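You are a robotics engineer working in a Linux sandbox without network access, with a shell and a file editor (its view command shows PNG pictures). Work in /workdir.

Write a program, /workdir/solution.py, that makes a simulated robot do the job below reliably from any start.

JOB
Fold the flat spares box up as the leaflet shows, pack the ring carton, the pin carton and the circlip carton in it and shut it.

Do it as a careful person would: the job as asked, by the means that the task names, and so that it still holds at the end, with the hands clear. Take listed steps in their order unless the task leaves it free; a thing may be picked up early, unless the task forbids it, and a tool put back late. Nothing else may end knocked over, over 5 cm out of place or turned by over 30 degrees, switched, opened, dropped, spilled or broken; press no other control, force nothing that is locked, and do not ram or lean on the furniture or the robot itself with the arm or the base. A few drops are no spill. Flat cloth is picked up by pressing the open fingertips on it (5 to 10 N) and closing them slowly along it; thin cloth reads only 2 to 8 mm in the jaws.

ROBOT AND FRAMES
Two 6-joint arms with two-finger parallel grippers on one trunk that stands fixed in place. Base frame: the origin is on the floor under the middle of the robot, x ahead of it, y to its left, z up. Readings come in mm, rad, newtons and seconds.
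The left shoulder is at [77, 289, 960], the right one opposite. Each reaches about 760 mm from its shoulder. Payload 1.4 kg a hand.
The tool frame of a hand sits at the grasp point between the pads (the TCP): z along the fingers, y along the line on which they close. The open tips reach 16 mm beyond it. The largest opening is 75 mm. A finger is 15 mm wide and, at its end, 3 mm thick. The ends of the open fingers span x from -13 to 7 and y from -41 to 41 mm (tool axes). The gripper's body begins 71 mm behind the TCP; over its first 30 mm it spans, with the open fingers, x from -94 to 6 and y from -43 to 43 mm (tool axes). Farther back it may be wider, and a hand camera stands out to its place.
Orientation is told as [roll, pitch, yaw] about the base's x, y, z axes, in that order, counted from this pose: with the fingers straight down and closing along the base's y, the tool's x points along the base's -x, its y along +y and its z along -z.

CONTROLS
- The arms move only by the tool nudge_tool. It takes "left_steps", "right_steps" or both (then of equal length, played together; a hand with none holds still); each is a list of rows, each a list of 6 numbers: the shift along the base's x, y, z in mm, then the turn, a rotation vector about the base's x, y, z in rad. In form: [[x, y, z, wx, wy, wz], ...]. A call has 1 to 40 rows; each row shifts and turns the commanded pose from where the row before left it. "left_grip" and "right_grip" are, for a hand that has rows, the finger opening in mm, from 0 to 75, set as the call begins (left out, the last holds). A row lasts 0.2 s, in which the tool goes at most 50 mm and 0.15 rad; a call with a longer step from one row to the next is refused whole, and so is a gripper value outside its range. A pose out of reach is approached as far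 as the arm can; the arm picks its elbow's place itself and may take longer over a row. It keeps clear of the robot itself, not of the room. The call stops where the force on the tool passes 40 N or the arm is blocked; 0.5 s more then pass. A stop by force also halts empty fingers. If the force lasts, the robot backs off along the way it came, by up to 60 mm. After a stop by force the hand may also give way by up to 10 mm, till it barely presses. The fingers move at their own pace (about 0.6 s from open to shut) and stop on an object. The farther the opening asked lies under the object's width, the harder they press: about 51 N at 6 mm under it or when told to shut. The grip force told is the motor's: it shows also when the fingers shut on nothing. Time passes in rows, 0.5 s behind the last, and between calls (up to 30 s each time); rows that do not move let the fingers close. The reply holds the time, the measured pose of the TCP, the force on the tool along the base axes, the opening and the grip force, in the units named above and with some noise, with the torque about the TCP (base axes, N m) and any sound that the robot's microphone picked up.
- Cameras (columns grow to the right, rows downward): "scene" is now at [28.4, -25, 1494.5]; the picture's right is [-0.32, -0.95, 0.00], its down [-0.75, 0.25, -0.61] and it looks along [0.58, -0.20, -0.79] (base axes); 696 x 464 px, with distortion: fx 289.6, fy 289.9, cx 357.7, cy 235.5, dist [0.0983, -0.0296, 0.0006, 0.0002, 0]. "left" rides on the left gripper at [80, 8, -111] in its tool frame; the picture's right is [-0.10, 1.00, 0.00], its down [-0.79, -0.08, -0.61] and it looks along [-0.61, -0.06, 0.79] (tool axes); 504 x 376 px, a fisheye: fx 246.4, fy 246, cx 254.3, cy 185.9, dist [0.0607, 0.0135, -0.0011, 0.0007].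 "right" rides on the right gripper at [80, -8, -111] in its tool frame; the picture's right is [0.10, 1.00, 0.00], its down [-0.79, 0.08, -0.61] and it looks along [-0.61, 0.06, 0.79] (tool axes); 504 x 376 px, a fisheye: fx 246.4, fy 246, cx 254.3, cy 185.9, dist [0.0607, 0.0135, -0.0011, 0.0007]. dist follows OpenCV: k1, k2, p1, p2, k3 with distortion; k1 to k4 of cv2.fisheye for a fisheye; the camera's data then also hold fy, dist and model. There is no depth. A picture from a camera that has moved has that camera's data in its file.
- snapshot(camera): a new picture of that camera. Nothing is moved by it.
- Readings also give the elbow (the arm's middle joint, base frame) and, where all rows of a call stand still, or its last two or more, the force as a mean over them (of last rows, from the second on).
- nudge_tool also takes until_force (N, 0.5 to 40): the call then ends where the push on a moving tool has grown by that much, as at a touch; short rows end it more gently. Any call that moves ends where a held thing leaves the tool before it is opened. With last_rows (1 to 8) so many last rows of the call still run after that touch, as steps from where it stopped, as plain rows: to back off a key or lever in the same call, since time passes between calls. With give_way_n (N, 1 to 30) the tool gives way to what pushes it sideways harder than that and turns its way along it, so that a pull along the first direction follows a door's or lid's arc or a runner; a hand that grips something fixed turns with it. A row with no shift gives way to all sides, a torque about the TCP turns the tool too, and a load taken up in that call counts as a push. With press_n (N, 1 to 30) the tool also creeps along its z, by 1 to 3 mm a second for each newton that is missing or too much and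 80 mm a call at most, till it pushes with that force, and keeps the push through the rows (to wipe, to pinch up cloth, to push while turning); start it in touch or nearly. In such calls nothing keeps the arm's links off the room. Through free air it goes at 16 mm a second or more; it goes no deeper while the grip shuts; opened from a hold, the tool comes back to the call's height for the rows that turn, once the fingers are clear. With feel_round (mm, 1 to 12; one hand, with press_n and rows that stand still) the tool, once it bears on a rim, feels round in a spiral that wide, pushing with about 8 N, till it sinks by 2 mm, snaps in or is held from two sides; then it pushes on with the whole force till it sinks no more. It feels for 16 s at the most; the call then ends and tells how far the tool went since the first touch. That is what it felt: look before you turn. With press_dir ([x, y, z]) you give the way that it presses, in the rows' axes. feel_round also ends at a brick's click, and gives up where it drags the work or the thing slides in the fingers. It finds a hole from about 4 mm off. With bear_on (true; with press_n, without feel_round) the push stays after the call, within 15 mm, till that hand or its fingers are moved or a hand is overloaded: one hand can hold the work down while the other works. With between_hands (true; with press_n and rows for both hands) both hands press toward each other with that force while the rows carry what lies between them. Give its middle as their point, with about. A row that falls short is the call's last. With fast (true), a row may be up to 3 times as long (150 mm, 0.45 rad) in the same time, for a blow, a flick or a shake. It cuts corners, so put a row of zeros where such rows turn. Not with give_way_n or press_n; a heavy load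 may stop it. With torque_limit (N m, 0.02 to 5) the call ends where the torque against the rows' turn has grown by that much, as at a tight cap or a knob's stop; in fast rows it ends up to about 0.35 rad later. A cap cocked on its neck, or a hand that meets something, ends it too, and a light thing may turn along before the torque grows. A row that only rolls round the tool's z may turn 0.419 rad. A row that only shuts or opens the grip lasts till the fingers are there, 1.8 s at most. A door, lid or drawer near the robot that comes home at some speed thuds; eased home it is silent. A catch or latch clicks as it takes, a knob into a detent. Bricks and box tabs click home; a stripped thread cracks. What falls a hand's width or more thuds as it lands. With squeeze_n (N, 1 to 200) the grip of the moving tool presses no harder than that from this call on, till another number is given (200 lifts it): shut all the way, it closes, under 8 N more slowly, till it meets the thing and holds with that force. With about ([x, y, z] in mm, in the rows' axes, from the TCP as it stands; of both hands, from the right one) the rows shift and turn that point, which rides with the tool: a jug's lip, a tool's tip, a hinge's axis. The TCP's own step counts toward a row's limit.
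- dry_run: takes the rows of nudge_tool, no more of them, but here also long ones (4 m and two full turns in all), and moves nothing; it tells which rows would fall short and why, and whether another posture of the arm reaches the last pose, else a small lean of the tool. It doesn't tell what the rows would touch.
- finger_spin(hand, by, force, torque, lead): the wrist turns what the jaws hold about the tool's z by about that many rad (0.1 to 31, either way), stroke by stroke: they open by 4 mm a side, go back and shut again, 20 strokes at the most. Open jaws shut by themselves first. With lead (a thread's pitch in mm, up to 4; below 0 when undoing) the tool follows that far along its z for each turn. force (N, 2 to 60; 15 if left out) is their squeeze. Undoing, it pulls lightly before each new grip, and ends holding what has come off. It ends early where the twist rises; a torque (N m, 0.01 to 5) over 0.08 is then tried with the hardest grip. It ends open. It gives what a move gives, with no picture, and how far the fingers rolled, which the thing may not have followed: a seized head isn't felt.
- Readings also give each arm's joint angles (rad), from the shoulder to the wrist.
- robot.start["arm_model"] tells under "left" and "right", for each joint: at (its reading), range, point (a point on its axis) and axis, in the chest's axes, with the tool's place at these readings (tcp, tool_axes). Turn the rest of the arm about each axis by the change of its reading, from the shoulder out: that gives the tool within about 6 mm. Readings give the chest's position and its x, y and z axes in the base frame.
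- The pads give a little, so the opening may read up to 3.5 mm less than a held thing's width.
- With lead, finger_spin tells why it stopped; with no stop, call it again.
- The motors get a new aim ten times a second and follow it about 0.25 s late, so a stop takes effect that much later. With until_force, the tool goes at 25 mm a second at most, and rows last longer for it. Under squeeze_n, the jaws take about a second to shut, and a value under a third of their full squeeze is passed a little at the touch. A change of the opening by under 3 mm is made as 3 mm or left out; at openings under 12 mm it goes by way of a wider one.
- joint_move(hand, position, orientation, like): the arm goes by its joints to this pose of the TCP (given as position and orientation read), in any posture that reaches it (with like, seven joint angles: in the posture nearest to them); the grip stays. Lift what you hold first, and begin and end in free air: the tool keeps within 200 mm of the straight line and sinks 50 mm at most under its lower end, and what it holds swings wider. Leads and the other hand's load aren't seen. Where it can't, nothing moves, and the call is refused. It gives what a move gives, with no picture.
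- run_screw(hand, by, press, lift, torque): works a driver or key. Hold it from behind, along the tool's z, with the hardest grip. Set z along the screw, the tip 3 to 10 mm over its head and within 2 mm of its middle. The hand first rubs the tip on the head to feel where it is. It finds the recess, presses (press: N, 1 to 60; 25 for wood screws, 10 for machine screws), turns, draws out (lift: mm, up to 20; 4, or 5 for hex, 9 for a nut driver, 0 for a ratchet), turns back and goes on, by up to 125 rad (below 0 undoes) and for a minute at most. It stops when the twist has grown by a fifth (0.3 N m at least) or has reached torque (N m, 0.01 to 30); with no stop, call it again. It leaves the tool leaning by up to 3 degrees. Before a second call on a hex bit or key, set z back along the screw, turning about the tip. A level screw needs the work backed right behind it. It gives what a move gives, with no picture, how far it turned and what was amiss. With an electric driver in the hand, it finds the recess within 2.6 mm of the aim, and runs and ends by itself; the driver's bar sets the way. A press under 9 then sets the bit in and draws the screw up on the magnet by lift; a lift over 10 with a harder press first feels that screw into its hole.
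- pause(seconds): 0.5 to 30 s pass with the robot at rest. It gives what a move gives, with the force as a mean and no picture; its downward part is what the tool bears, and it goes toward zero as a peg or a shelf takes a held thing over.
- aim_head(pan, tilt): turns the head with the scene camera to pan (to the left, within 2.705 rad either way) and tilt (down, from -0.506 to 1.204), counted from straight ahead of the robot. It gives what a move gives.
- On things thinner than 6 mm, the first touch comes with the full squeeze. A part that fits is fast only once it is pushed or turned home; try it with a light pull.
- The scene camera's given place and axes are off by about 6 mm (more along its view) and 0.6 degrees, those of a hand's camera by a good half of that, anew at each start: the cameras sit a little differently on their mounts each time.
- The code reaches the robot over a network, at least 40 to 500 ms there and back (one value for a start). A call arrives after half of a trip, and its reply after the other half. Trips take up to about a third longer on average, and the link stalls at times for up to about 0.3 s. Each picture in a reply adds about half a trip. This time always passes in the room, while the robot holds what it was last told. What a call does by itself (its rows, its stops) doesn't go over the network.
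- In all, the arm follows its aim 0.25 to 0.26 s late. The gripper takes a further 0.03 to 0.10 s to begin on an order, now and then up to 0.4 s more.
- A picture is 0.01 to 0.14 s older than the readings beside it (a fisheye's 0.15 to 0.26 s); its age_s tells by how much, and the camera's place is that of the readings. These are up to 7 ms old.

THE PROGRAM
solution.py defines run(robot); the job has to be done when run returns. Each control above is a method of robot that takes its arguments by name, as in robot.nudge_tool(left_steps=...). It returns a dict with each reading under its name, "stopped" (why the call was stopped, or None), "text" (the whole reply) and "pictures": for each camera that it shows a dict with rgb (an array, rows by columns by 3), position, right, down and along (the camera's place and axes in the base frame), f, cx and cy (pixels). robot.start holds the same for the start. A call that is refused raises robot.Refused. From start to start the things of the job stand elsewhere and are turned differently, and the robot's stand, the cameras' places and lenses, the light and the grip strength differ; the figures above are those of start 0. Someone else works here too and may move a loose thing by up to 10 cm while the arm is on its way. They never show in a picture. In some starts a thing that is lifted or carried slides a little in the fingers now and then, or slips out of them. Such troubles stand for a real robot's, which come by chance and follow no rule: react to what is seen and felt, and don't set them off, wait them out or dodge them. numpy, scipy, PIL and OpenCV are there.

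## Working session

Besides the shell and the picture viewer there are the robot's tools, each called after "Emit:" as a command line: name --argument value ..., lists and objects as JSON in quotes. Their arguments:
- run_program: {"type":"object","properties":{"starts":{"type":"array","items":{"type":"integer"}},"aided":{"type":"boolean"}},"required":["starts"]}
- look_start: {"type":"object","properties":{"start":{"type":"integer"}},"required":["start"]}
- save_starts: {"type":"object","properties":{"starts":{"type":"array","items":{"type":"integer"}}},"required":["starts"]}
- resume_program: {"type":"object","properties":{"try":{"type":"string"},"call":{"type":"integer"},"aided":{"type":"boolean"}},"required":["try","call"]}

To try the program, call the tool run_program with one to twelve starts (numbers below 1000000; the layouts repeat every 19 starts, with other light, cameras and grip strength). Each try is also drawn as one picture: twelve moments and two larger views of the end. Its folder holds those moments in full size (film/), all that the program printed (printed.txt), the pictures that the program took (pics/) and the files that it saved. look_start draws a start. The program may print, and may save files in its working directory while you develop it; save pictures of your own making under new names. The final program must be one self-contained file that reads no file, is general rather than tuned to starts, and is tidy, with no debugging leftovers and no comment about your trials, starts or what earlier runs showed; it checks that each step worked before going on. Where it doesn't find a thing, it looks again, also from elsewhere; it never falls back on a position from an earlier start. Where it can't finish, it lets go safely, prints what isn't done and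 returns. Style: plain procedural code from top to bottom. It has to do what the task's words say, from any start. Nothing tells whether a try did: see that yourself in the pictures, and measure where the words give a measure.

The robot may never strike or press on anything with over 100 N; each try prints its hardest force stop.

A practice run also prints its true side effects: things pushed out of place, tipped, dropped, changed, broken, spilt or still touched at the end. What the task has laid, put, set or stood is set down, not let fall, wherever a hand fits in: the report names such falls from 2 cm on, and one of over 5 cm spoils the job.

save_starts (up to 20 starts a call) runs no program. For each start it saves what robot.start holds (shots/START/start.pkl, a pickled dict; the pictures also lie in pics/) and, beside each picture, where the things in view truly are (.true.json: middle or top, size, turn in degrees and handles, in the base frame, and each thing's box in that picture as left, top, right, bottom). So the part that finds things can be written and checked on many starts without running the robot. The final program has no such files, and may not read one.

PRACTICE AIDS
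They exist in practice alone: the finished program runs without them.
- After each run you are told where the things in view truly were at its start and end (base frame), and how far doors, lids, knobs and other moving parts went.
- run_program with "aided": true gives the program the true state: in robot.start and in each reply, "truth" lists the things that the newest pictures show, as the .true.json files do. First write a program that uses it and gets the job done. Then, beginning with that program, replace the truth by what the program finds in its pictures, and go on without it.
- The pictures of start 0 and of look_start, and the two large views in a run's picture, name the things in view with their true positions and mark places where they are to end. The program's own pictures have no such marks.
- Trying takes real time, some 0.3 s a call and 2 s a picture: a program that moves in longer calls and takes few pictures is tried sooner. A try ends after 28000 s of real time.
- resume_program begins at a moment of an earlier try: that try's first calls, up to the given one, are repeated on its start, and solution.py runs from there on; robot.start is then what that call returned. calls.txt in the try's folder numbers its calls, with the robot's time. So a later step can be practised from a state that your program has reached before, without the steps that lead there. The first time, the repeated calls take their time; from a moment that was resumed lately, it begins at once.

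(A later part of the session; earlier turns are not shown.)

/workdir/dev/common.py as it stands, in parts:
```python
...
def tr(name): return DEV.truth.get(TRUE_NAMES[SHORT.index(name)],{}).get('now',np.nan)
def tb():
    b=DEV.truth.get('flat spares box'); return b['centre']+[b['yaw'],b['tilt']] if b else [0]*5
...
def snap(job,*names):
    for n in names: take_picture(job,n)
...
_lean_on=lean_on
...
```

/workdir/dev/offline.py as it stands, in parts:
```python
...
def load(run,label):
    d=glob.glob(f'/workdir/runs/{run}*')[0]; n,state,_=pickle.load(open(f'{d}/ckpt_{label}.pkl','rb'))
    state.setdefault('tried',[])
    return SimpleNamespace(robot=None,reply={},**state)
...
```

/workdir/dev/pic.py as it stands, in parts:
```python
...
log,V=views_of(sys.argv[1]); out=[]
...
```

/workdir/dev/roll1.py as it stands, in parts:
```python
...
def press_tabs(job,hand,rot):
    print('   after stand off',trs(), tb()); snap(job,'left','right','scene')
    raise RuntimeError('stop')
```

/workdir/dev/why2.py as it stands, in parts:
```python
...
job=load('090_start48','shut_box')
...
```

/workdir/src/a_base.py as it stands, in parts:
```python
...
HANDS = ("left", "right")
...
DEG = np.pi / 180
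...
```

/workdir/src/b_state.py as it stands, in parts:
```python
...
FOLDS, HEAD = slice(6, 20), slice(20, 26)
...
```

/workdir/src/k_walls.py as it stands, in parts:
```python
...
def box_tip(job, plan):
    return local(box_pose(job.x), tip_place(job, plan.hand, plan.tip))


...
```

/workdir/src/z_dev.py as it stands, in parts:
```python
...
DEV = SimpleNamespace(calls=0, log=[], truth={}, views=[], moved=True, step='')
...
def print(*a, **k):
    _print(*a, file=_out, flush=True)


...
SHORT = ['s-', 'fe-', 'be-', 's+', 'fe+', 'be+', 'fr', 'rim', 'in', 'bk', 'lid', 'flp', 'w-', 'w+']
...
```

```bash
cd /workdir; cat dev/pic.py; sed -n 318,372p runs/103_start79/calls.txt | cut -c1-120; ls runs/103_start79 | head -50
```

```text
"""pic.py RUN CALL...: the views taken at these calls with the model's edges drawn in"""
exec(open('/workdir/dev/offline.py').read())
log,V=views_of(sys.argv[1]); out=[]
for c in map(int,sys.argv[2:]):
    v=min(V,key=lambda v:abs(v.call-c)); view=_new_view(v.job,v.name,v.pic); im=np.ascontiguousarray(v.pic['rgb'][...,::-1])
    e=visible_edges(view,view.camera,present_panels(v.job))
    im=cv2.resize(im,None,fx=1.4,fy=1.4)
    for p in e.pixels: cv2.circle(im,tuple(((p+.5)*1.4).astype(int)),1,(0,255,0),-1)
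    cv2.putText(im,'%d %s'%(v.call,v.name),(5,20),0,0.6,(0,0,255),2)
    out.append(cv2.resize(im,(705,526)) if v.name=='scene' else im[:526,:705])
out+=[out[0]*0]*(len(out)%2)
cv2.imwrite('/workdir/pic.png',np.vstack([np.hstack(out[i:i+2]) for i in range(0,len(out),2)]))
318 716.7 s nudge_tool
319 718.1 s nudge_tool
320 719.6 s nudge_tool
321 721.0 s nudge_tool
322 722.5 s nudge_tool
323 724.1 s pause
324 725.3 s nudge_tool
325 726.6 s nudge_tool
326 731.2 s pause
327 735.9 s pause
328 740.5 s pause
329 742.3 s nudge_tool
330 744.0 s pause
331 745.4 s nudge_tool
332 746.9 s nudge_tool
333 748.5 s nudge_tool
334 750.8 s nudge_tool
335 753.0 s nudge_tool
336 755.3 s nudge_tool
337 757.5 s nudge_tool
338 759.2 s nudge_tool
339 761.2 s nudge_tool
340 762.5 s nudge_tool
341 762.7 s snapshot
342 763.0 s snapshot
343 763.2 s snapshot
344 765.0 s nudge_tool
345 766.2 s nudge_tool
346 767.8 s nudge_tool
347 769.5 s nudge_tool
348 771.1 s nudge_tool
349 772.7 s nudge_tool
350 774.5 s nudge_tool
351 776.2 s nudge_tool
352 777.9 s nudge_tool
353 778.9 s nudge_tool
354 780.6 s nudge_tool
355 782.2 s nudge_tool
356 783.9 s nudge_tool
357 785.5 s nudge_tool
358 787.2 s nudge_tool
359 788.8 s nudge_tool
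360 790.5 s nudge_tool
361 791.5 s nudge_tool
362 793.1 s nudge_tool
363 794.8 s nudge_tool
364 796.4 s nudge_tool
365 798.1 s nudge_tool
366 800.0 s nudge_tool
367 801.7 s nudge_tool
368 801.8 s snapshot
369 802.1 s snapshot
370 802.3 s snapshot
371 805.0 s nudge_tool
372 807.4 s nudge_tool
calls.txt
ckpt_117.pkl
ckpt_144.pkl
ckpt_158.pkl
ckpt_173.pkl
ckpt_201.pkl
ckpt_220.pkl
ckpt_252.pkl
ckpt_261.pkl
ckpt_286.pkl
ckpt_308.pkl
ckpt_32.pkl
ckpt_370.pkl
ckpt_401.pkl
ckpt_437.pkl
ckpt_45.pkl
ckpt_492.pkl
ckpt_543.pkl
ckpt_72.pkl
ckpt_90.pkl
ckpt_fail.pkl
ckpt_fold_ears.pkl
ckpt_lock_front.pkl
ckpt_raise_front.pkl
ckpt_raise_sides.pkl
ckpt_survey.pkl
film
film.png
log.pkl
out.txt
pics
printed.txt
solution.py
```

```bash
cd /workdir; python3 dev/pic.py 103_start79 341 342 343 368
```

```text
(no output)
```

View /workdir/pic.png

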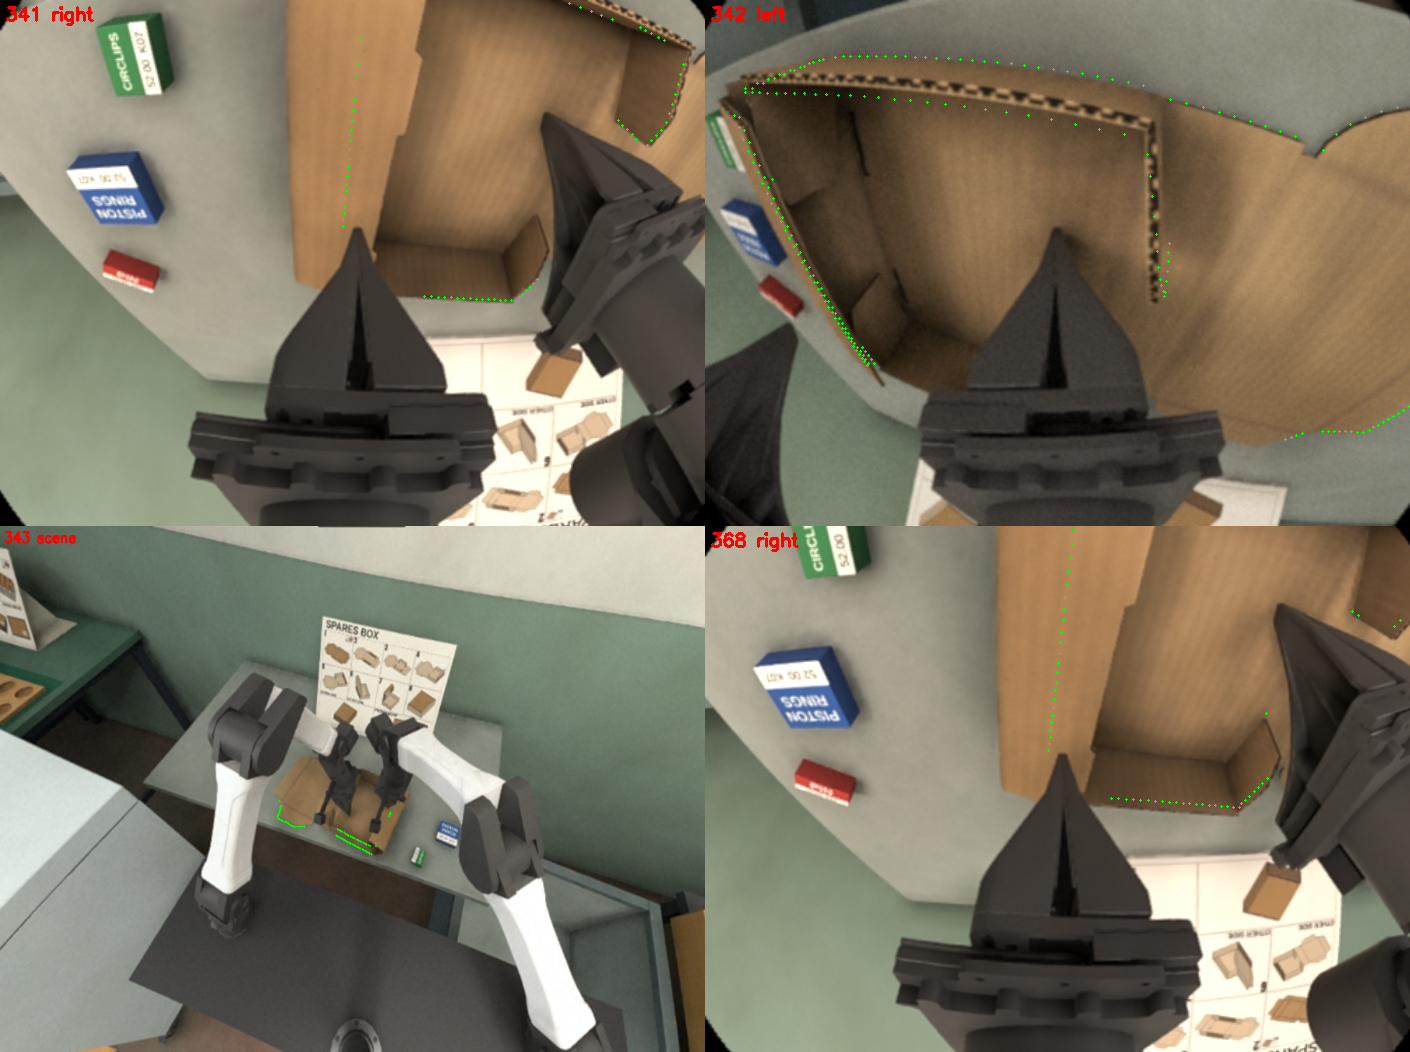

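```bash
cd /workdir; cat src/z_dev.py; cat build.py; cat dev/offline.py; cat src/c_vision.py
```

```text
# ---------------------------------------------------------------- DEV HARNESS
import pickle, copy, base64, time, traceback
np.set_printoptions(precision=1, suppress=True, linewidth=200)
DEV = SimpleNamespace(calls=0, log=[], truth={}, views=[], moved=True, step='')


_out = open('out.txt', 'w')
_print = print


def print(*a, **k):
    _print(*a, file=_out, flush=True)


class Proxy:
    def __init__(self, robot):
        self._r = robot
        self.start = robot.start
        self.Refused = robot.Refused

    def __getattr__(self, name):
        f = getattr(self._r, name)

        def call(**kw):
            DEV.calls += 1
            r = f(**kw)
            if name == 'snapshot' and DEV.moved:
                DEV.truth = {}
            DEV.moved = name != 'snapshot'
            for t in r.get('truth', []) or []:
                DEV.truth[t['name'].replace('flat spares box ', '')] = t
            DEV.log.append((DEV.calls, name, kw, {k: v for k, v in r.items() if k != 'pictures'}))
            if name != 'snapshot':
                extra = [l for l in r['text'].split('\n') if not l.startswith(('clock', 'left_', 'right_', 'chest', 'head pan', 'left joints', 'right joints', 'stops so far'))]
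                if extra:
                    print('   [%d]' % DEV.calls, ' | '.join(extra)[:260])
            return r
        return call


TRUE_NAMES = ['left side', 'left front ear', 'left back ear', 'right side', 'right front ear', 'right back ear', 'front wall', 'wall top', 'inner wall', 'back wall', 'lid', 'lid flap', 'left lid wing', 'right lid wing']
SHORT = ['s-', 'fe-', 'be-', 's+', 'fe+', 'be+', 'fr', 'rim', 'in', 'bk', 'lid', 'flp', 'w-', 'w+']


def frozen(job):
    return {k: copy.deepcopy(v) for k, v in vars(job).items() if k not in ('robot', 'reply')}


_new_view = new_view


def new_view(job, name, picture):
    ok, buf = cv2.imencode('.png', picture['rgb'])
    DEV.views.append((DEV.calls, name, {k: v for k, v in picture.items() if k != 'rgb'}, buf, frozen(job), dict(DEV.truth)))
    return _new_view(job, name, picture)


def ckpt(job, label, step=None, quiet=False):
    pickle.dump((DEV.calls, frozen(job), step or label), open('ckpt_%s.pkl' % label, 'wb'))
    if not quiet: print('--- %s at call %d, clock %.0f' % (label, DEV.calls, job.reply.get('clock', 0)))


def dev_job(robot):
    robot = Proxy(robot)
    if RESUME is None:
        return new_job(robot), None
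    label, blob = RESUME
    DEV.calls, state, step = pickle.loads(base64.b64decode(blob))
    label = label or step
    [vars(a).setdefault('asked', 75.0) for a in state['arms'].values()]
    state.setdefault('footing', cv2.convexHull(np.array([[200,-190],[400,-180],[630,0],[630,400],[250,150]],np.float32)))
    return SimpleNamespace(robot=robot, reply=robot.start, **state), label


def run(robot):
    job, label = dev_job(robot)
    try:
        for name, step in DEV_STEPS:
            if label is not None and name != label:
                continue
            label = None
            ckpt(job, name)
            DEV.step = name
            step(job)
        ckpt(job, 'end')
        let_go(job)
    except Exception:
        print(''.join(l for l in traceback.format_exc(limit=-4).splitlines(True) if l.startswith('  File') or not l.startswith(' ')))
        ckpt(job, 'fail')
    finally:
        pickle.dump((DEV.log, DEV.views), open('log.pkl', 'wb'))
#!/usr/bin/env python3
"""build.py EXPERIMENT [RUN LABEL]: joins src/*.py and a dev script into solution.py"""
import sys,glob,base64,pickle
parts=[f for f in sorted(glob.glob('/workdir/src/[a-y]_*.py'))]
s=''.join(open(f).read() for f in parts)
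if sys.argv[1]!='final':
    res='None'
    if len(sys.argv)>2:
        d=sorted(glob.glob('/workdir/runs/'+(sys.argv[2] if '_' in sys.argv[2] else '%03d_*'%int(sys.argv[2]))))[0]
        b=open(f'{d}/ckpt_{sys.argv[3]}.pkl','rb').read()
        res=repr((sys.argv[4] if len(sys.argv)>4 else '',base64.b64encode(b).decode())); print('resume',d.split('/')[-1],'call',pickle.loads(b)[0])
    s+='\n\nRESUME = '+res+'\n'+open('/workdir/src/z_dev.py').read()+open('/workdir/dev/common.py').read()+'\n\n'+open(f'/workdir/dev/{sys.argv[1]}.py').read()
open('/workdir/solution.py','w').write(s.rstrip()+'\n')
compile(s,'solution.py','exec')
import os,builtins,dis,types
os.makedirs('/tmp/chk',exist_ok=True); os.chdir('/tmp/chk'); g={'__name__':'x'}; code=compile(s,'solution.py','exec'); exec(code,g)
def names(c):
    for i in dis.get_instructions(c):
        if i.opname=='LOAD_GLOBAL' and i.argval not in g and not hasattr(builtins,i.argval): print('UNDEFINED',i.argval,'in',c.co_name)
    for k in c.co_consts:
        if isinstance(k,types.CodeType): names(k)
names(code)
"""loads the built solution without running it; make(start) gives a job at the true layout"""
import sys,pickle,json,glob,os
os.chdir('/tmp'); src=open('/workdir/solution.py').read(); exec(compile(src,'solution.py','exec')); print=_print
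def make(s):
    st=pickle.load(open(f'/workdir/shots/{s}/start.pkl','rb')); job=new_job(SimpleNamespace(start=st))
    T={}
    for f in glob.glob(f'/workdir/shots/{s}/**/*.true.json',recursive=True):
        for t in json.load(open(f))['things']: T[t['name']]=t
    b=T['flat spares box']; job.x[[0,1,5]]=*b['centre'][:2],b['yaw']*DEG
    view=_new_view(job,'scene',st['pictures']['scene']); find_leaflet(job,view)
    job.table=(np.array([-500.,-1000]),10.,np.ones((200,200),np.float32))
    job.cartons={k[:-7]:(np.array(t['centre']),spin(2,t['yaw']*DEG)) for k,t in T.items() if 'carton' in k}
    for h in HANDS: job.arms[h].q=solve_joints(h,*park_pose(h))[0]
    return job
def load(run,label):
    d=glob.glob(f'/workdir/runs/{run}*')[0]; n,state,_=pickle.load(open(f'{d}/ckpt_{label}.pkl','rb'))
    state.setdefault('tried',[])
    return SimpleNamespace(robot=None,reply={},**state)
def views_of(run):
    d=glob.glob(f'/workdir/runs/{run}*')[0]; log,views=pickle.load(open(d+'/log.pkl','rb')); out=[]
    for c,name,pic,buf,state,truth in views:
        out.append(SimpleNamespace(call=c,name=name,pic=dict(pic,rgb=cv2.imdecode(buf,1)),job=SimpleNamespace(robot=None,reply={},**state),truth=truth))
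    return log,out
# ---------------------------------------------------------------- seeing the box

SHELF = grid_points(np.linspace(20, 165, 4), np.linspace(-420, 420, 9), [860, 900])


def take_picture(job, name):
    return job.robot.snapshot(camera=name)["pictures"][name]


def colour_maps(picture):
    """Warmth (log of red over blue) and log brightness."""
    rgb = cv2.GaussianBlur(picture["rgb"].astype(np.float32), (0, 0), 0.7) + 6
    return np.log(rgb[..., 0] / rgb[..., 2]), np.log(rgb.mean(2))


def sample(image, pixels, beyond=np.nan):
    pixels = np.asarray(pixels, np.float32)
    flat = pixels.reshape(-1, pixels.shape[-2], 2) if pixels.ndim > 2 else pixels[None]
    if flat.size == 0:
        return np.zeros(pixels.shape[:-1], np.float32)
    values = cv2.remap(image, flat, None, cv2.INTER_LINEAR, borderMode=cv2.BORDER_CONSTANT, borderValue=beyond)
    return values.reshape(pixels.shape[:-1] + image.shape[2:])


def robot_mask(job, name, picture, camera):
    """1 where the robot may hide the scene, or the lens gives no picture."""
    mask = np.zeros(picture["rgb"].shape[:2], np.uint8)
    shapes = [SHELF] if name == "scene" else []
    for hand in HANDS:
        parts = arm_shapes(job, hand)
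        shapes += parts[:3] if hand == name else parts
    for points in shapes:
        points = points[unit(local(camera, points))[:, 2] > (0.3 if name == "scene" else 0.05)]
        if len(points) > 2:
            cv2.fillConvexPoly(mask, cv2.convexHull(project(picture, camera, points).round().astype(np.int32)), 1)
    if name != "scene":
        rows, columns = np.indices(mask.shape)
        mask[np.hypot(columns - picture["cx"], rows - picture["cy"]) > 1.13 * picture["f"]] = 1
    size = 5 if name == "scene" else 9
    return cv2.dilate(mask, np.ones((size, size), np.uint8)).astype(np.float32)


def new_view(job, name, picture):
    camera, slope = camera_state(job, name, picture)
    warmth, light = colour_maps(picture)
    return SimpleNamespace(name=name, picture=picture, camera=camera, slope=slope, state=job.x.copy(), warmth=warmth,
                           light=light, mask=robot_mask(job, name, picture, camera), card=0.45, fit=None)


def shifted_camera(camera, change):
    return camera[0] + change[:3], turn(change[3:]) @ camera[1]


def view_camera(job, view):
    """The camera's pose for a view, by all that is known now."""
    return shifted_camera(view.camera, view.slope @ (job.x - view.state))


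def visible_edges(view, camera, poses):
    """Where the panels' edges lie in the picture, and whether card or background lies beyond them."""
    panel, crease = EDGES.panel, EDGES.crease
    rots = np.array([p[1] for p in poses])[panel]
    points = np.array([p[0] for p in poses])[panel] + np.einsum("nij,nj->ni", rots, EDGES.at)
    outward = np.einsum("nij,nj->ni", rots, EDGES.normal)
    along = np.cross(rots[..., 2], outward)
    ray = unit(points - camera[0])
    facing = -(ray * rots[..., 2]).sum(1)
    across = unit(np.cross(along, ray))
    across *= np.sign((across * outward).sum(1))[:, None]
    points = points + HALF_CARD * np.where(crease[:, None], across, rots[..., 2] * np.sign(facing)[:, None])
    pixels = project(view.picture, camera, points)
    gradient = np.stack([project(view.picture, camera, points + e) - pixels for e in np.eye(3)], -1)
    normal = unit(np.einsum("nij,nj->ni", gradient, along)[:, ::-1] * [1, -1])
    scale = np.einsum("ni,nij,nj->n", normal, gradient, across)
    normal *= np.sign(scale)[:, None]
    scale = np.maximum(np.abs(scale), 0.05)
    rows = np.arange(len(panel))
    depths = ray_depths(poses, camera[0], points - across * 1.0, 1.0)
    depths[panel, rows] = np.inf
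    distance = np.linalg.norm(points - camera[0], axis=1)
    seen = depths.min(0) > 1 - 5 / distance
    depths = ray_depths(poses, camera[0], points + across * (1.5 + 2.5 / scale)[:, None])
    depths[panel, rows] = np.inf
    backed = np.isfinite(depths.min(0))
    seen &= ~(backed & (crease | (depths.min(0) < 1 + 7 / distance)))
    seen &= (sample(view.mask, pixels, 1.0) < 0.5) & (local(camera, points)[:, 2] > 20)
    seen &= np.abs(facing) * scale * 35 > 3
    return SimpleNamespace(panel=panel[seen], points=points[seen], pixels=pixels[seen], normal=normal[seen],
                           scale=scale[seen], backed=backed[seen],
                           gradient=np.einsum("ni,nij->nj", normal, gradient)[seen])


def card_warmth(view, edges):
    inside = sample(view.warmth, edges.pixels - 5 * edges.normal)
    inside = inside[np.isfinite(inside)]
    return float(np.clip(np.percentile(inside, 75), 0.22, 0.75)) if len(inside) > 10 else 0.45


def edge_strength(view, edges, reach):
    """How much each place along the edges' normals looks like the edge of card."""
    offsets = np.arange(-reach - 2.5, reach + 2.6, 0.5)
    pixels = edges.pixels[:, None] + edges.normal[:, None] * offsets[:, None]
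    warmth, light = sample(view.warmth, pixels), sample(view.light, pixels)
    free = sample(view.mask, pixels, 1.0) < 0.5
    cooler = warmth[:, 3:-7] - warmth[:, 7:-3]
    darker = light[:, 3:-7] - light[:, 7:-3]
    on_card = warmth[:, :-10] > view.card - 0.2
    off_card = warmth[:, 10:] < view.card - 0.17
    silhouette = (np.maximum(cooler, 0) + 0.6 * np.abs(darker)) * np.where(off_card, 1.0, 0.3)
    inner = np.maximum(darker, -0.7 * darker) * np.where(off_card, 0.3, 1.0)
    strength = np.where(edges.backed[:, None], inner, silhouette) * (on_card & free[:, :-10] & free[:, 10:])
    return offsets[5:-5], np.nan_to_num(strength)


def strongest(offsets, strength, spread, least):
    """For each profile the offset of the best peak near its middle, and whether there is one."""
    padded = np.pad(strength, ((0, 0), (2, 2)))
    peaks = (strength >= padded[:, 1:-3]) & (strength >= padded[:, 3:-1]) & (strength > least)
    score = peaks * np.minimum(strength, 0.35) * np.exp(-0.5 * (offsets / spread[:, None]) ** 2)
    best = score.argmax(1)
    rows = np.arange(len(best))
    near = np.stack([padded[rows, best + k] for k in range(5)], 1)
    near = np.maximum(near - 0.5 * near[:, 2:3], 1e-9)
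    return offsets[best] + 0.5 * (near @ np.arange(-2, 3)) / near.sum(1), score[rows, best] > 0.1 * least


def edge_slopes(edges, camera, poses):
    """Pixels by which each edge moves outward for a unit change of box pose, creases and camera pose."""
    g = edges.gradient
    origin, rot = poses[0]
    yaw = unit(rot[:, 0] * [1, 1, 0])
    axes = np.array([yaw, np.cross(EZ, yaw), EZ])
    pivots = np.array([place(pose, p.point) for pose, p in zip(poses[1:], PANELS[1:])])
    creases = np.array([pose[1] @ p.axis for pose, p in zip(poses[1:], PANELS[1:])])
    folds = np.einsum("nkj,nj->nk", np.cross(creases, edges.points[:, None] - pivots), g) * MOVED_BY[edges.panel]
    return np.hstack([g, np.cross(edges.points - origin, g) @ axes.T, folds,
                      -g, -np.cross(edges.points - camera[0], g)])


def fit_box(job, view):
    """Fits the box's edges to one picture, and corrects the filter if enough of them are found."""
    slope = np.vstack([np.eye(len(job.x))[:20], view.slope])
    jitter = [0.3] * 3 + [0.0005 if view.name == "scene" else 0.0012] * 3
    prior = slope @ job.cov @ slope.T + np.diag(np.r_[[1e-12] * 20, np.square(jitter)])
    weight = np.linalg.inv(prior)
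    change, posterior, shown, sought, count = np.zeros(26), prior, 0, 0, 0
    for shrink in (1.0, 0.7, 0.5, 0.3, 0.18, 0.1, 0.05, 0.0, 0.0):
        state = job.x[:20] + change[:20]
        camera = shifted_camera(view_camera(job, view), change[20:])
        poses = panel_poses(box_pose(state), state[FOLDS])
        edges = visible_edges(view, camera, poses)
        if len(edges.panel) < 8:
            break
        view.card = card_warmth(view, edges)
        slopes = edge_slopes(edges, camera, poses)
        noise = np.hypot(0.45, 0.5 * edges.scale)
        leeway = np.sqrt(np.maximum(np.einsum("ni,ij,nj->n", slopes, shrink ** 2 * prior + posterior * (shrink < 1),
                                             slopes), 0))
        spread = np.minimum(np.hypot(leeway, 1.5 * noise), 22)
        found, ok = strongest(*edge_strength(view, edges, np.ceil(2.2 * spread.max())), spread, 0.05)
        step = np.zeros(26)
        for width in (1.5, 1.0, 0.6, 0.4):
            miss = found - slopes @ step
            tolerance = np.hypot(width * np.minimum(leeway, 22), 1.3 * noise)
            trust = ok * np.where(edges.backed, 0.5, 1.0) / (1 + (miss / tolerance) ** 2) ** 2
            trust = trust / (2.0 * np.hypot(noise, 0.25 * shrink * leeway)) ** 2
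            posterior = np.linalg.inv(weight + slopes.T @ (slopes * trust[:, None]))
            step = posterior @ (slopes.T @ (trust * found) - weight @ change)
        change = change + step
        good = ok & (np.abs(found - slopes @ step) < 2.5 * noise)
        count, shown, sought = good.sum(), good[~edges.backed].sum(), (~edges.backed).sum()
    view.fit = SimpleNamespace(count=count, shown=shown, sought=sought)
    if count >= 25 and shown > 0.5 * sought:
        absorb(job, slope, prior, change, posterior)


def fit_share(views):
    """The share of the box's outline that fitted views show, which is low too if they show little of it."""
    return sum(view.fit.shown for view in views) / max(sum(view.fit.sought for view in views), 25)


def edge_support(job, view):
    """By how much the edges that a view shows where they are expected outweigh those it does not."""
    edges = visible_edges(view, view_camera(job, view), present_panels(job))
    shown = edge_strength(view, edges, 1.5)[1].max(1, initial=0)
    return np.where(edges.backed, 0.6, 1) * np.clip(2 * edges.scale, 0.4, 1) @ (np.minimum(shown / 0.12, 1) - 0.55)


def fit_views(job, views):
    """Fits the box to several views. Returns the support that its edges then have."""
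    for view in views:
        fit_box(job, view)
    return sum(edge_support(job, view) for view in views)


def read_crease(job, views, name):
    """Tries a crease from all its angles, and keeps the one that the views bear out best."""
    k, curl, found = INDEX[name] - 1, name == "rim", []

    def angle_of(state):
        return fold(state, name) + curl * fold(state, "inner")

    def suppose(state, angle, spread):
        return expect_curl(state, angle, spread) if curl else expect(state, name, angle, spread)

    before = crease_spreads(job)[k]
    for angle in (angle_of(job), *np.arange(-12, {"rim": 181, "back": 97, "lid": 97}.get(name, 121), 12) * DEG):
        trial = twin(job)
        suppose(trial, angle, 7 * DEG)
        support = fit_views(trial, views)
        surprise = 3 * np.log1p(((angle_of(trial) - angle_of(job)) / before) ** 2 / 2)
        found.append((support - surprise, angle_of(trial), crease_spreads(trial)[k]))
    _, angle, spread = max(found)
    suppose(job, angle, 5 * DEG if spread < 5 * DEG else before)


def read_creases(job, views):
    """Fits the box to several views, searching for each crease that is in doubt."""
    for k in np.flatnonzero(crease_spreads(job) > 9 * DEG):
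        if PANELS[k + 1].name != "inner":
            read_crease(job, views, PANELS[k + 1].name)
    fit_views(job, views)


def finger_outline(opening):
    """Points on the fingers' outline as their own camera sees it, with the edges' directions and outsides."""
    rows = []
    for side in (1, -1):
        for z in np.arange(13.0, -10, -2):
            back, front = (np.interp(-z, -FINGER[:, 0], FINGER[:, k]) for k in (1, 2))
            thick = 3 + 0.05 * (16 - z) + 0.003 * (16 - z) ** 2
            rows.append([back, side * opening / 2, z, 0.8, 0, 1, 0, -side, 0])
            rows.append([front, side * (opening / 2 + thick), z, -0.08, -side * 0.15, 1, 0, side, 0])
        for y in (1.0, 1.4, 1.8):
            rows.append([6, side * (opening / 2 + y), 16, 0, 1, 0, 0, 0, 1])
    rows = np.array(rows)
    return rows[:, :3], rows[:, 3:6], rows[:, 6:]


def fit_fingers(job, hand, picture):
    """Finds how the hand's camera sits on its mount from where it sees the open fingers."""
    points, along, away = finger_outline(job.arms[hand].opening)
    light = np.exp(colour_maps(picture)[1])
    slope = np.eye(len(job.x))[ARM[hand]][-6:]
    prior = slope @ job.cov @ slope.T
    weight = np.linalg.inv(prior)
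    change = np.zeros(6)
    for spread in (7.0, 5.0, 3.0, 2.0, 1.5, 1.5):
        camera = shifted_camera(camera_mount(job, hand), change)
        pixels = project(picture, camera, points)
        gradient = np.stack([project(picture, camera, points + e) - pixels for e in np.eye(3)], -1)
        normal = unit(np.einsum("nij,nj->ni", gradient, along)[:, ::-1] * [1, -1])
        normal *= np.sign(np.einsum("ni,nij,nj->n", normal, gradient, away))[:, None]
        g = np.einsum("ni,nij->nj", normal, gradient)
        offsets = np.arange(-2.5 * spread - 1, 2.5 * spread + 1.1, 0.5)
        profile = sample(light, pixels[:, None] + normal[:, None] * offsets[:, None])
        rise = (profile[:, 4:] - profile[:, :-4]) / 150 * (profile[:, :-4] < 120)
        found, ok = strongest(offsets[2:-2], np.nan_to_num(rise), np.full(len(points), spread), 0.1)
        slopes = np.hstack([-g, -np.cross(points - camera[0], g)])
        step = np.zeros(6)
        for tolerance in (spread, spread / 2):
            trust = ok / (1 + ((found - slopes @ step) / tolerance) ** 2) ** 2 / 0.8 ** 2
            posterior = np.linalg.inv(weight + slopes.T @ (slopes * trust[:, None]))
            step = posterior @ (slopes.T @ (trust * found) - weight @ change)
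        change = change + step
    share = (ok & (np.abs(found) < 1.2)).mean()
    if share > 0.7:
        absorb(job, slope, prior, change, posterior)
    return share > 0.7
```

```bash
cd /workdir; cat > dev/reroll.py <<'EOF'
DEV.verbose=True
def lock_front(job):
    snap(job,'scene','left','right'); print('truth',[(k,round(tr(k))) for k in SHORT if np.isfinite(tr(k))]); print('est',(job.x[FOLDS]/DEG).round())
    raise RuntimeError('stop')
DEV_STEPS=[('lock_front',lock_front)]
EOF
./build.py reroll 103_start79 370
```

```text
resume 103_start79 call 370
```

Emit:
resume_program --try "103_start79" --call 370 --aided true

```text
start 79: the program ran to its end; ended at 803 s after 3 calls; force stops 0; side effects: kit box is still touched; picture: runs/107_start79/film.png
truly, at the start (base frame, mm): flat spares box middle [465.0, 247.0, 741.0], turned -160.0 degrees; ring carton middle [431.0, -119.0, 749.0], turned -96.0 degrees; flat spares box inside top [466.0, 245.0, 743.0], turned -160.0 degrees; pin carton middle [531.0, -169.0, 750.0], turned 56.0 degrees; circlip carton middle [362.0, -14.0, 749.0], turned 164.0 degrees; flat spares box right side middle [352.0, 205.0, 741.0], turned to 0.0 degrees (shut 90.0, open 0.0); flat spares box right front ear middle [318.0, 297.0, 741.0], turned to -0.0 degrees (shut 90.0, open 0.0); flat spares box right lid wing middle [427.0, 31.0, 741.0], turned to 0.0 degrees (shut 90.0, open 0.0); flat spares box right back ear middle [385.0, 116.0, 741.0], turned to 0.0 degrees (shut 90.0, open 0.0); flat spares box front wall middle [432.0, 337.0, 741.0], turned to -0.0 degrees (shut 90.0, open 0.0); flat spares box wall top middle [422.0, 363.0, 741.0], turned to -0.0 degrees (shut 90.0, open 0.0);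 flat spares box inner wall middle [413.0, 388.0, 741.0], turned to 0.0 degrees (shut 90.0, open 0.0); flat spares box back wall middle [498.0, 157.0, 741.0], turned to -0.0 degrees (shut 90.0, open 0.0); flat spares box lid flap middle [560.0, -8.0, 741.0], turned to 0.0 degrees (shut 90.0, open 0.0); flat spares box lid middle [530.0, 72.0, 741.0], turned to 0.0 degrees (shut 90.0, open 0.0); flat spares box left side middle [578.0, 289.0, 741.0], turned to 0.0 degrees (shut 90.0, open 0.0)
truly, at the end (base frame, mm): flat spares box middle [417.0, 126.0, 741.0], turned -9.0 degrees; ring carton middle [431.0, -119.0, 749.0], turned -96.0 degrees; flat spares box inside top [418.0, 127.0, 743.0], turned -9.0 degrees; pin carton middle [531.0, -169.0, 750.0], turned 56.0 degrees; circlip carton middle [341.0, -52.0, 749.0], turned 171.0 degrees; flat spares box inner wall middle [405.0, 52.0, 794.0], turned to 57.0 degrees (shut 90.0, open 0.0); flat spares box left back ear middle [356.0, 212.0, 769.0], turned to 73.8 degrees (shut 90.0, open 0.0); flat spares box back wall middle [433.0, 220.0, 742.0], turned to 0.0 degrees (shut 90.0, open 0.0); flat spares box wall top middle [402.0, 29.0, 784.0], turned to 50.8 degrees (shut 90.0, open 0.0); flat spares box right front ear middle [474.0, 44.0, 768.0], turned to 84.5 degrees (shut 90.0, open 0.0); flat spares box front wall middle [404.0, 42.0, 761.0], turned to 55.5 degrees (shut 90.0, open 0.0); flat spares box left side middle [319.0, 142.0, 765.0], turned to 81.9 degrees (shut 90.0, open 0.0); flat spares box right back ear middle [499.0, 182.0, 768.0], turned to 87.7 degrees (shut 90.0, open 0.0); flat spares box right side middle [514.0, 110.0, 766.0], turned to 85.4 degrees (shut 90.0, open 0.0); flat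 spares box left front ear middle [335.0, 66.0, 769.0], turned to 82.1 degrees (shut 90.0, open 0.0); flat spares box lid middle [448.0, 309.0, 742.0], turned to -0.0 degrees (shut 90.0, open 0.0)
truly, parts that move: flat spares box right side turns from 90 (shut) to 0 (open) degrees: 0 at the start, 0 to 90.2 on the way, 85.4 at the end; flat spares box right front ear turns from 90 (shut) to 0 (open) degrees: -0 at the start, -0 to 136.4 on the way, 84.5 at the end; flat spares box right lid wing turns from 90 (shut) to 0 (open) degrees: 0 at the start, 0 to 0 on the way, 0 at the end; flat spares box right back ear turns from 90 (shut) to 0 (open) degrees: 0 at the start, 0 to 87.8 on the way, 87.7 at the end; flat spares box front wall turns from 90 (shut) to 0 (open) degrees: -0 at the start, -0 to 98.3 on the way, 55.5 at the end; flat spares box wall top turns from 90 (shut) to 0 (open) degrees: -0 at the start, -0 to 96.3 on the way, 50.8 at the end; flat spares box inner wall turns from 90 (shut) to 0 (open) degrees: 0 at the start, 0 to 111 on the way, 57 at the end; flat spares box back wall turns from 90 (shut) to 0 (open) degrees: -0 at the start, -0 to -0 on the way, 0 at the end
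```

```bash
cd /workdir; ./p "" 250
```

```text
== 107_start79
--- lock_front at call 370, clock 802
truth [('s-', 82), ('fe-', 82), ('be-', 74), ('s+', 85), ('fe+', 84), ('be+', 88), ('fr', 56), ('rim', 51), ('in', 57), ('bk', 0), ('lid', 0)]
est [ 85.  91.  72.  87.  91.  86.  89.  76. 101.   0.   0.  -0.   0.   0.]
Traceback (most recent call last):
  File "solution.py", line 3206, in run
  File "solution.py", line 3276, in lock_front
RuntimeError: stop
--- fail at call 373, clock 802
```

```bash
cd /workdir; for d in runs/10[0-3]_*; do echo "== $d"; sed -n '/--- lock_front/,/--- square_back/p' $d/out.txt | grep -v '^$' | cut -c1-110 | grep -E 'click|!!|>> roll|^ *[0-9]+ [lr] ' | head -14 | tr '\n' ';' | sed 's/  */ /g; s/box [^;]*)//g; s/hold[^;]*;/;/g' | cut -c1-420; echo; done
```

```text
== runs/100_start71
 300 >> roll inner: r 0.0/1.6 at 0 z [ 0. -0. -100.] ; 305 r 71/83  s- 75 fe- 77 be- 78 s+ 74/78 fe+ 76/73 be+ 79 fr 33 rim 5/11 in 11/1; 322 !! the inner wall was not caught ; 336 r 63/65 85/106 112/115  s- 75/88MISS fr 15 in 10/2; 352 r 40/84 99/110 101/105  s- 73/88MISS fe- 77/81 fe+ 76 fr 39 rim 5 in 12/2; 352 >> roll inner: r 0.1/1.4 at 12 z [ 0. -0. -100.] ; 356 r 60/87 96/105 126/127  s- 73/88MISS in 12/3; 387

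== runs/101_start71
 300 >> roll inner: r 0.0/1.6 at 0 z [ 0. -0. -100.] ; 305 r 71/75  s- 75 fe- 77 be- 78 s+ 74/77 fe+ 76/73 be+ 79 fr 36 rim 5/12 in 12/1; 337 r 74/76  rim 73/78 in 106/101; [342] heard: click, click; 345 r 74/74 ;

== runs/102_start67

== runs/103_start75
 322 >> roll inner: r 0.0/1.7 at 0 z [ 13. -0. -99.] ; 328 r 78/81 63/77 98/99 ; 360 !! the right hand was stopped at the box ; 368 >> roll inner: r 0.1/1.6 at 0 z [ 13. -0. -99.] ; 374 r 103/117 ; 393 r 55/57 ; [397] heard: click, click; 400 r 52/55 ;

== runs/103_start76
 324 >> roll inner: r 1.7/2.1 at 0 z [ 61. -0. -79.] ; 326 r 47/51 ; 360 r 57/58 ; 385 r 57/58 ; 385 >> roll inner: r 2.5/3.3 at 0 z [ 61. -0. -79.] ; 387 r 66/69 ; 403 r 58/59 ; [407] heard: click, click; 410 r 54/56 ;

== runs/103_start77
 299 >> roll inner: r 0.4/0.8 at 0 z [ 38. -0. -92.] ; 301 r 63/74 ; 339 r 45/45 ; 364 r 43/43 ; 364 >> roll inner: r 1.2/2.0 at 12 z [ 38. -0. -92.] ; 366 r 57/59 ; 382 r 46/46 ; [385] heard: click, click; 389 r 42/44 ;

== runs/103_start78
 309 >> roll inner: r 0.0/1.2 at 0 z [ 13. -0. -99.] ; 316 r 56/77 103/107 130/148 ; 346 r 52/60 ; [349] heard: click, click; 353 r 47/51 ;

== runs/103_start79
 308 >> roll inner: r 0.3/0.9 at 0 z [ 26. -0. -97.] ; 310 r 75/85 ; 343 r 18/50 142/158 53/60 ; 370 r 25/49 148/157 55/65 ; 370 >> roll inner: r 0.9/1.7 at 0 z [ 26. -0. -97.] ; 377 r 15/65 96/130 75/79 ; 393 !! the inner wall was not caught ; 401 >> roll inner: r 0.4/1.3 at 0 z [ 38. -0. -92.] ; 407 r 64/103 75/92 64/68 ; 428 !! the inner wall was not caught ; 437 >> roll inner: r 0.7/1.8 at 12 z [ 38. -0. -92.] ; 

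== runs/103_start80
 277 >> roll inner: r 0.0/0.5 at 0 z [ 13. -0. -99.] ; 279 r 62/68 ; 316 r 49/53 ; [319] heard: click, click; 323 r 34/36 ;

== runs/103_start81
 299 >> roll inner: l 0.0/2.9 at 0 z [ -0. -0. -100.] ; 304 l 53/70 ; 338 l 61/63 ; [341] heard: click, click; 345 l 63/65 ;

== runs/103_start82
 276 >> roll inner: r 0.0/1.3 at 0 z [ 0. -0. -100.] ; 281 r 72/78 ; 316 r 89/99 ; [320] heard: click, click; 323 r 88/98 ;

== runs/103_start83
 299 >> roll inner: r 1.5/2.5 at 0 z [ 50. -0. -87.] ; 306 r 64/89 78/101 105/105 ; 348 r 43/43 ; 373 r 45/45 ; 373 >> roll inner: r 2.2/2.9 at -12 z [ 50. -0. -87.] ; 375 r 71/72 ; 383 !! the inner wall was not caught ; 391 >> roll inner: r 2.1/3.3 at 0 z [ 61. -0. -79.] ; 395 r 53/67 ; 415 r 50/50 ; [418] heard: click, click; 422 r 49/50 ;

== runs/103_start84
 270 >> roll inner: r 0.4/1.6 at 0 z [ 38. -0. -92.] ; 274 r 26/77 81/87 131/133 ; 287 !! the inner wall was not caught ; 299 r 79/81 ; 316 r 69/76 51/84 94/100 ; 316 >> roll inner: r 0.3/2.2 at -12 z [-13. -0. -99.] ; 323 r 36/67 46/93 147/158 ; 355 r 64/66 ; [359] heard: click, click; 362 r 63/63 ;

== runs/103_start85
 303 >> roll inner: r 0.0/1.2 at 0 z [ 0. -0. -100.] ; 305 r 61/65 ; 341 r 58/62 ; [346] heard: click, click; 349 r 60/62 ;

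== runs/103_start86
 291 >> roll inner: r 0.0/1.0 at 0 z [ 0. -0. -100.] ; 293 r 63/68 ; 320 r 69/72 ; [323] heard: click, click; 327 r 68/73 ;
```

```bash
cd /workdir; cat > dev/pinches.py <<'EOF'
import pickle,glob,sys,re
for d in sorted(glob.glob('/workdir/runs/'+sys.argv[1]+'*')):
    try: log,_=pickle.load(open(d+'/log.pkl','rb'))
    except Exception: continue
    t=open(d+'/out.txt').read(); m=re.search(r'--- lock_front at call (\d+)',t)
    if not m: continue
    a=int(m.group(1)); m=re.search(r'--- (square_back_ears|fail) at call (\d+)',t); b=int(m.group(2)) if m else 9999
    s=''; on=False
    for c,name,kw,r in log:
        if not a<c<=b: continue
        if kw.get('squeeze_n') in (25,35,50):
            h='left' if 'left_grip' in kw else 'right'
            if not on: s+=' [%d:'%c
            on=True; s+=' %.1f'%r[h+'_grip_width']
        else:
            if on: s+=']'
            on=False
        if 'click' in r['text']: s+=' CLICK@%d'%c
    print(d.split('/')[-1],s)
EOF
python3 dev/pinches.py 10; python3 dev/pinches.py 09
```

```text
100_start71  [318: 25.9 25.0 25.0 0.0] [380: 28.6 22.8 23.0 8.6] CLICK@390
101_start71  [330: 25.9 25.2 24.0 8.6] CLICK@342
103_start75  [386: 21.3 23.9 24.3 8.7] CLICK@397
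103_start76  [353: 21.8 24.2 22.6 8.6] [396: 20.3 24.2 24.2 8.6] CLICK@407
103_start77  [332: 25.7 23.7 23.8 8.5] [375: 20.5 24.4 24.4 8.6] CLICK@385
103_start78  [339: 25.3 23.7 23.7 8.6] CLICK@349
103_start79  [334: 23.7 24.3 23.9 8.6] [386: 32.2 32.2 32.2 30.6 30.0 29.8 29.8] [420: 31.3 28.9 28.5 26.3 22.8 22.1 21.6] [456: 20.0 24.1 23.9 8.6] [507: 20.2 24.2 24.1 8.6] [554: 20.5 23.5 23.5 2.7]
103_start80  [309: 31.3 23.9 24.5 8.7] CLICK@319
103_start81  [331: 29.0 24.1 23.9 8.5] CLICK@341
103_start82  [309: 21.8 22.6 22.4 8.7] CLICK@320
103_start83  [341: 22.4 24.8 24.4 8.6] [379: 19.8 23.1 22.8 0.0] [408: 21.1 24.1 23.8 8.6] CLICK@418
103_start84  [283: 21.2 23.7 23.7 0.0] [348: 22.5 24.2 23.9 8.5] CLICK@359
103_start85  [334: 21.3 24.2 24.2 8.6] CLICK@346
103_start86  [313: 25.7 24.2 24.7 8.5] CLICK@323
106_start79  [334: 21.2 24.4 24.6 8.6]
107_start79 
090_start39  [461: 27.0 26.5 26.2 26.0]
090_start41 
090_start43  [438: 8.6] CLICK@447
090_start45  [314: 8.6] CLICK@323
090_start46  [281: 9.9] CLICK@289
090_start47  [310: 8.5] CLICK@318
090_start48  [389: 8.6] CLICK@399
090_start51  [392: 13.8 8.4] CLICK@441
090_start52  [318: 8.5] CLICK@326
090_start56  [362: 8.6] CLICK@378
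091_start39  [379: 19.2 15.5 13.0 12.2] [449: 22.2 5.5]
091_start51  [339: 10.7] CLICK@347
092_start39  [341: 14.8 8.5] [378: 8.5] CLICK@386
093_start41  [313: 8.7] CLICK@321
095_start38  [402: 8.7] CLICK@417
095_start40  [351: 8.6] CLICK@359
095_start42  [349: 8.6] CLICK@357
095_start44  [328: 9.6] CLICK@335
095_start48  [364: 8.6] CLICK@371
095_start49  [344: 8.4] CLICK@352
095_start50  [382: 8.6] CLICK@390
095_start53  [351: 12.2] [383: 8.6] CLICK@403
095_start54  [329: 15.2 8.4] CLICK@340
095_start56  [332: 8.8] CLICK@340
097_start58  [366: 8.5] CLICK@374
097_start60  [330: 8.7] CLICK@337
097_start62  [323: 22.5 8.4] CLICK@331
097_start64  [336: 9.1] CLICK@344
097_start65  [303: 9.9] CLICK@311
097_start66  [334: 8.6] CLICK@343
097_start67  [317: 8.6] CLICK@325
097_start70  [336: 8.6] CLICK@343
097_start71  [336: 38.4 37.7 37.4 37.2] [370: 31.2 2.2] [410: 42.2 42.0 42.0 42.0] [466: 35.0 33.1 32.9 32.9] [501: 2.6]
097_start74  [323: 8.7] CLICK@332
098_start71  [329: 28.6 23.3 22.8 8.4]
099_start71  [385: 24.0 23.8 23.8 9.6] [442: 29.3 24.0 25.0 24.2 18.2 2.2] [501: 24.7 24.2 24.2 8.9] [560: 27.8 24.0 24.0 8.6] [646: 26.6 22.8 24.0 23.3 21.1 2.2] [704: 24.7 24.5 24.5 8.6]
```

```bash
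cd /workdir; python3 - <<'EOF'
s=open('build.py').read()
s=s.replace("""        b=open(f'{d}/ckpt_{sys.argv[3]}.pkl','rb').read()
""","""        if sys.argv[3][0]=='v':
            v=[v for v in pickle.load(open(d+'/log.pkl','rb'))[1] if v[0]==int(sys.argv[3][1:])][0]
            b=pickle.dumps((v[0],v[4],'x'))
        else: b=open(f'{d}/ckpt_{sys.argv[3]}.pkl','rb').read()
""")
open('build.py','w').write(s)
EOF
cat > dev/press.py <<'EOF'
DEV.verbose=True
def allt(): return ' '.join('%s %.1f'%(k,tr(k)) for k in ('fr','rim','in','s-','s+','fe-','fe+'))
def lean_on(job,plan,point,force,rows=5):
    _lean_on(job,plan,point,force,rows); print('       lean',np.array(point,float),force,'at',box_tip(job,plan),allt())
def x(job):
    snap(job,'scene','left','right'); print(allt(), tb(), job.x[:6]/[1,1,1,DEG,DEG,DEG])
    hand=[h for h in HANDS if job.arms[h].holds is None][0]
    press_tabs(job,hand,job.tried[-1].rot)
    print(allt(),job.locked)
    raise RuntimeError('stop')
DEV_STEPS=[('x',x)]
EOF
./build.py press 103_start77 v339; python3 dev/pic.py 103_start77 339 364
```

```text
resume 103_start77 call 339
```

Emit:
resume_program --try "103_start77" --call 339 --aided true

```text
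start 77: the program ran to its end; ended at 842 s after 30 calls; force stops 0; side effects: kit box is still touched; picture: runs/108_start77/film.png
truly, at the start (base frame, mm): flat spares box middle [490.0, 120.0, 741.0], turned 4.0 degrees; ring carton middle [612.0, -178.0, 749.0], turned -52.0 degrees; flat spares box inside top [490.0, 122.0, 743.0], turned 4.0 degrees; pin carton middle [485.0, -88.0, 750.0], turned 15.0 degrees; circlip carton middle [445.0, -173.0, 749.0], turned -140.0 degrees; flat spares box left side middle [370.0, 112.0, 741.0], turned to 0.0 degrees (shut 90.0, open 0.0); flat spares box left back ear middle [364.0, 207.0, 741.0], turned to 0.0 degrees (shut 90.0, open 0.0); flat spares box left front ear middle [376.0, 15.0, 741.0], turned to -0.0 degrees (shut 90.0, open 0.0); flat spares box left lid wing middle [368.0, 302.0, 741.0], turned to 0.0 degrees (shut 90.0, open 0.0); flat spares box back wall middle [484.0, 216.0, 741.0], turned to -0.0 degrees (shut 90.0, open 0.0); flat spares box front wall middle [497.0, 25.0, 741.0], turned to -0.0 degrees (shut 90.0, open 0.0); flat spares box wall top middle [498.0, -3.0, 741.0], turned to -0.0 degrees (shut 90.0, open 0.0); flat spares box inner wall middle [500.0, -30.0, 741.0], turned to -0.0 degrees (shut 90.0, open 0.0); flat spares box lid middle [478.0, 306.0, 741.0], turned to 0.0 degrees (shut 90.0, open 0.0); flat spares box right side middle [611.0, 128.0, 741.0], turned to 0.0 degrees (shut 90.0, open 0.0); flat spares box right back ear middle [604.0, 223.0, 741.0], turned to 0.0 degrees (shut 90.0, open 0.0)
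truly, at the end (base frame, mm): flat spares box middle [436.0, 136.0, 741.0], turned -8.0 degrees; ring carton middle [612.0, -178.0, 749.0], turned -52.0 degrees; flat spares box inside top [436.0, 138.0, 743.0], turned -8.0 degrees; pin carton middle [490.0, -124.0, 750.0], turned 17.0 degrees; circlip carton middle [445.0, -173.0, 749.0], turned -140.0 degrees; flat spares box back wall middle [449.0, 231.0, 742.0], turned to 0.0 degrees (shut 90.0, open 0.0); flat spares box wall top middle [427.0, 68.0, 791.0], turned to 70.1 degrees (shut 90.0, open 0.0); flat spares box inner wall middle [427.0, 73.0, 768.0], turned to 106.3 degrees (shut 90.0, open 0.0); flat spares box left back ear middle [376.0, 221.0, 766.0], turned to 74.3 degrees (shut 90.0, open 0.0); flat spares box right back ear middle [516.0, 199.0, 766.0], turned to 80.0 degrees (shut 90.0, open 0.0); flat spares box front wall middle [426.0, 65.0, 766.0], turned to 89.6 degrees (shut 90.0, open 0.0); flat spares box left side middle [340.0, 150.0, 766.0], turned to 88.3 degrees (shut 90.0, open 0.0); flat spares box right side middle [533.0, 123.0, 766.0], turned to 88.3 degrees (shut 90.0, open 0.0); flat spares box left front ear middle [360.0, 78.0, 766.0], turned to 89.6 degrees (shut 90.0, open 0.0); flat spares box lid middle [462.0, 321.0, 742.0], turned to -0.0 degrees (shut 90.0, open 0.0); flat spares box left lid wing middle [353.0, 339.0, 742.0], turned to 0.0 degrees (shut 90.0, open 0.0)
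truly, parts that move: flat spares box left side turns from 90 (shut) to 0 (open) degrees: 0 at the start, 0 to 132.7 on the way, 88.3 at the end; flat spares box left back ear turns from 90 (shut) to 0 (open) degrees: 0 at the start, 0 to 129.2 on the way, 74.3 at the end; flat spares box left front ear turns from 90 (shut) to 0 (open) degrees: -0 at the start, -0 to 129.3 on the way, 89.6 at the end; flat spares box left lid wing turns from 90 (shut) to 0 (open) degrees: 0 at the start, 0 to 0 on the way, 0 at the end; flat spares box back wall turns from 90 (shut) to 0 (open) degrees: -0 at the start, -0.5 to 0.1 on the way, 0 at the end; flat spares box front wall turns from 90 (shut) to 0 (open) degrees: -0 at the start, -0 to 99.9 on the way, 89.6 at the end; flat spares box wall top turns from 90 (shut) to 0 (open) degrees: -0 at the start, -0 to 98.8 on the way, 70.1 at the end; flat spares box inner wall turns from 90 (shut) to 0 (open) degrees: -0 at the start, -1.4 to 110.2 on the way, 106.3 at the end
```

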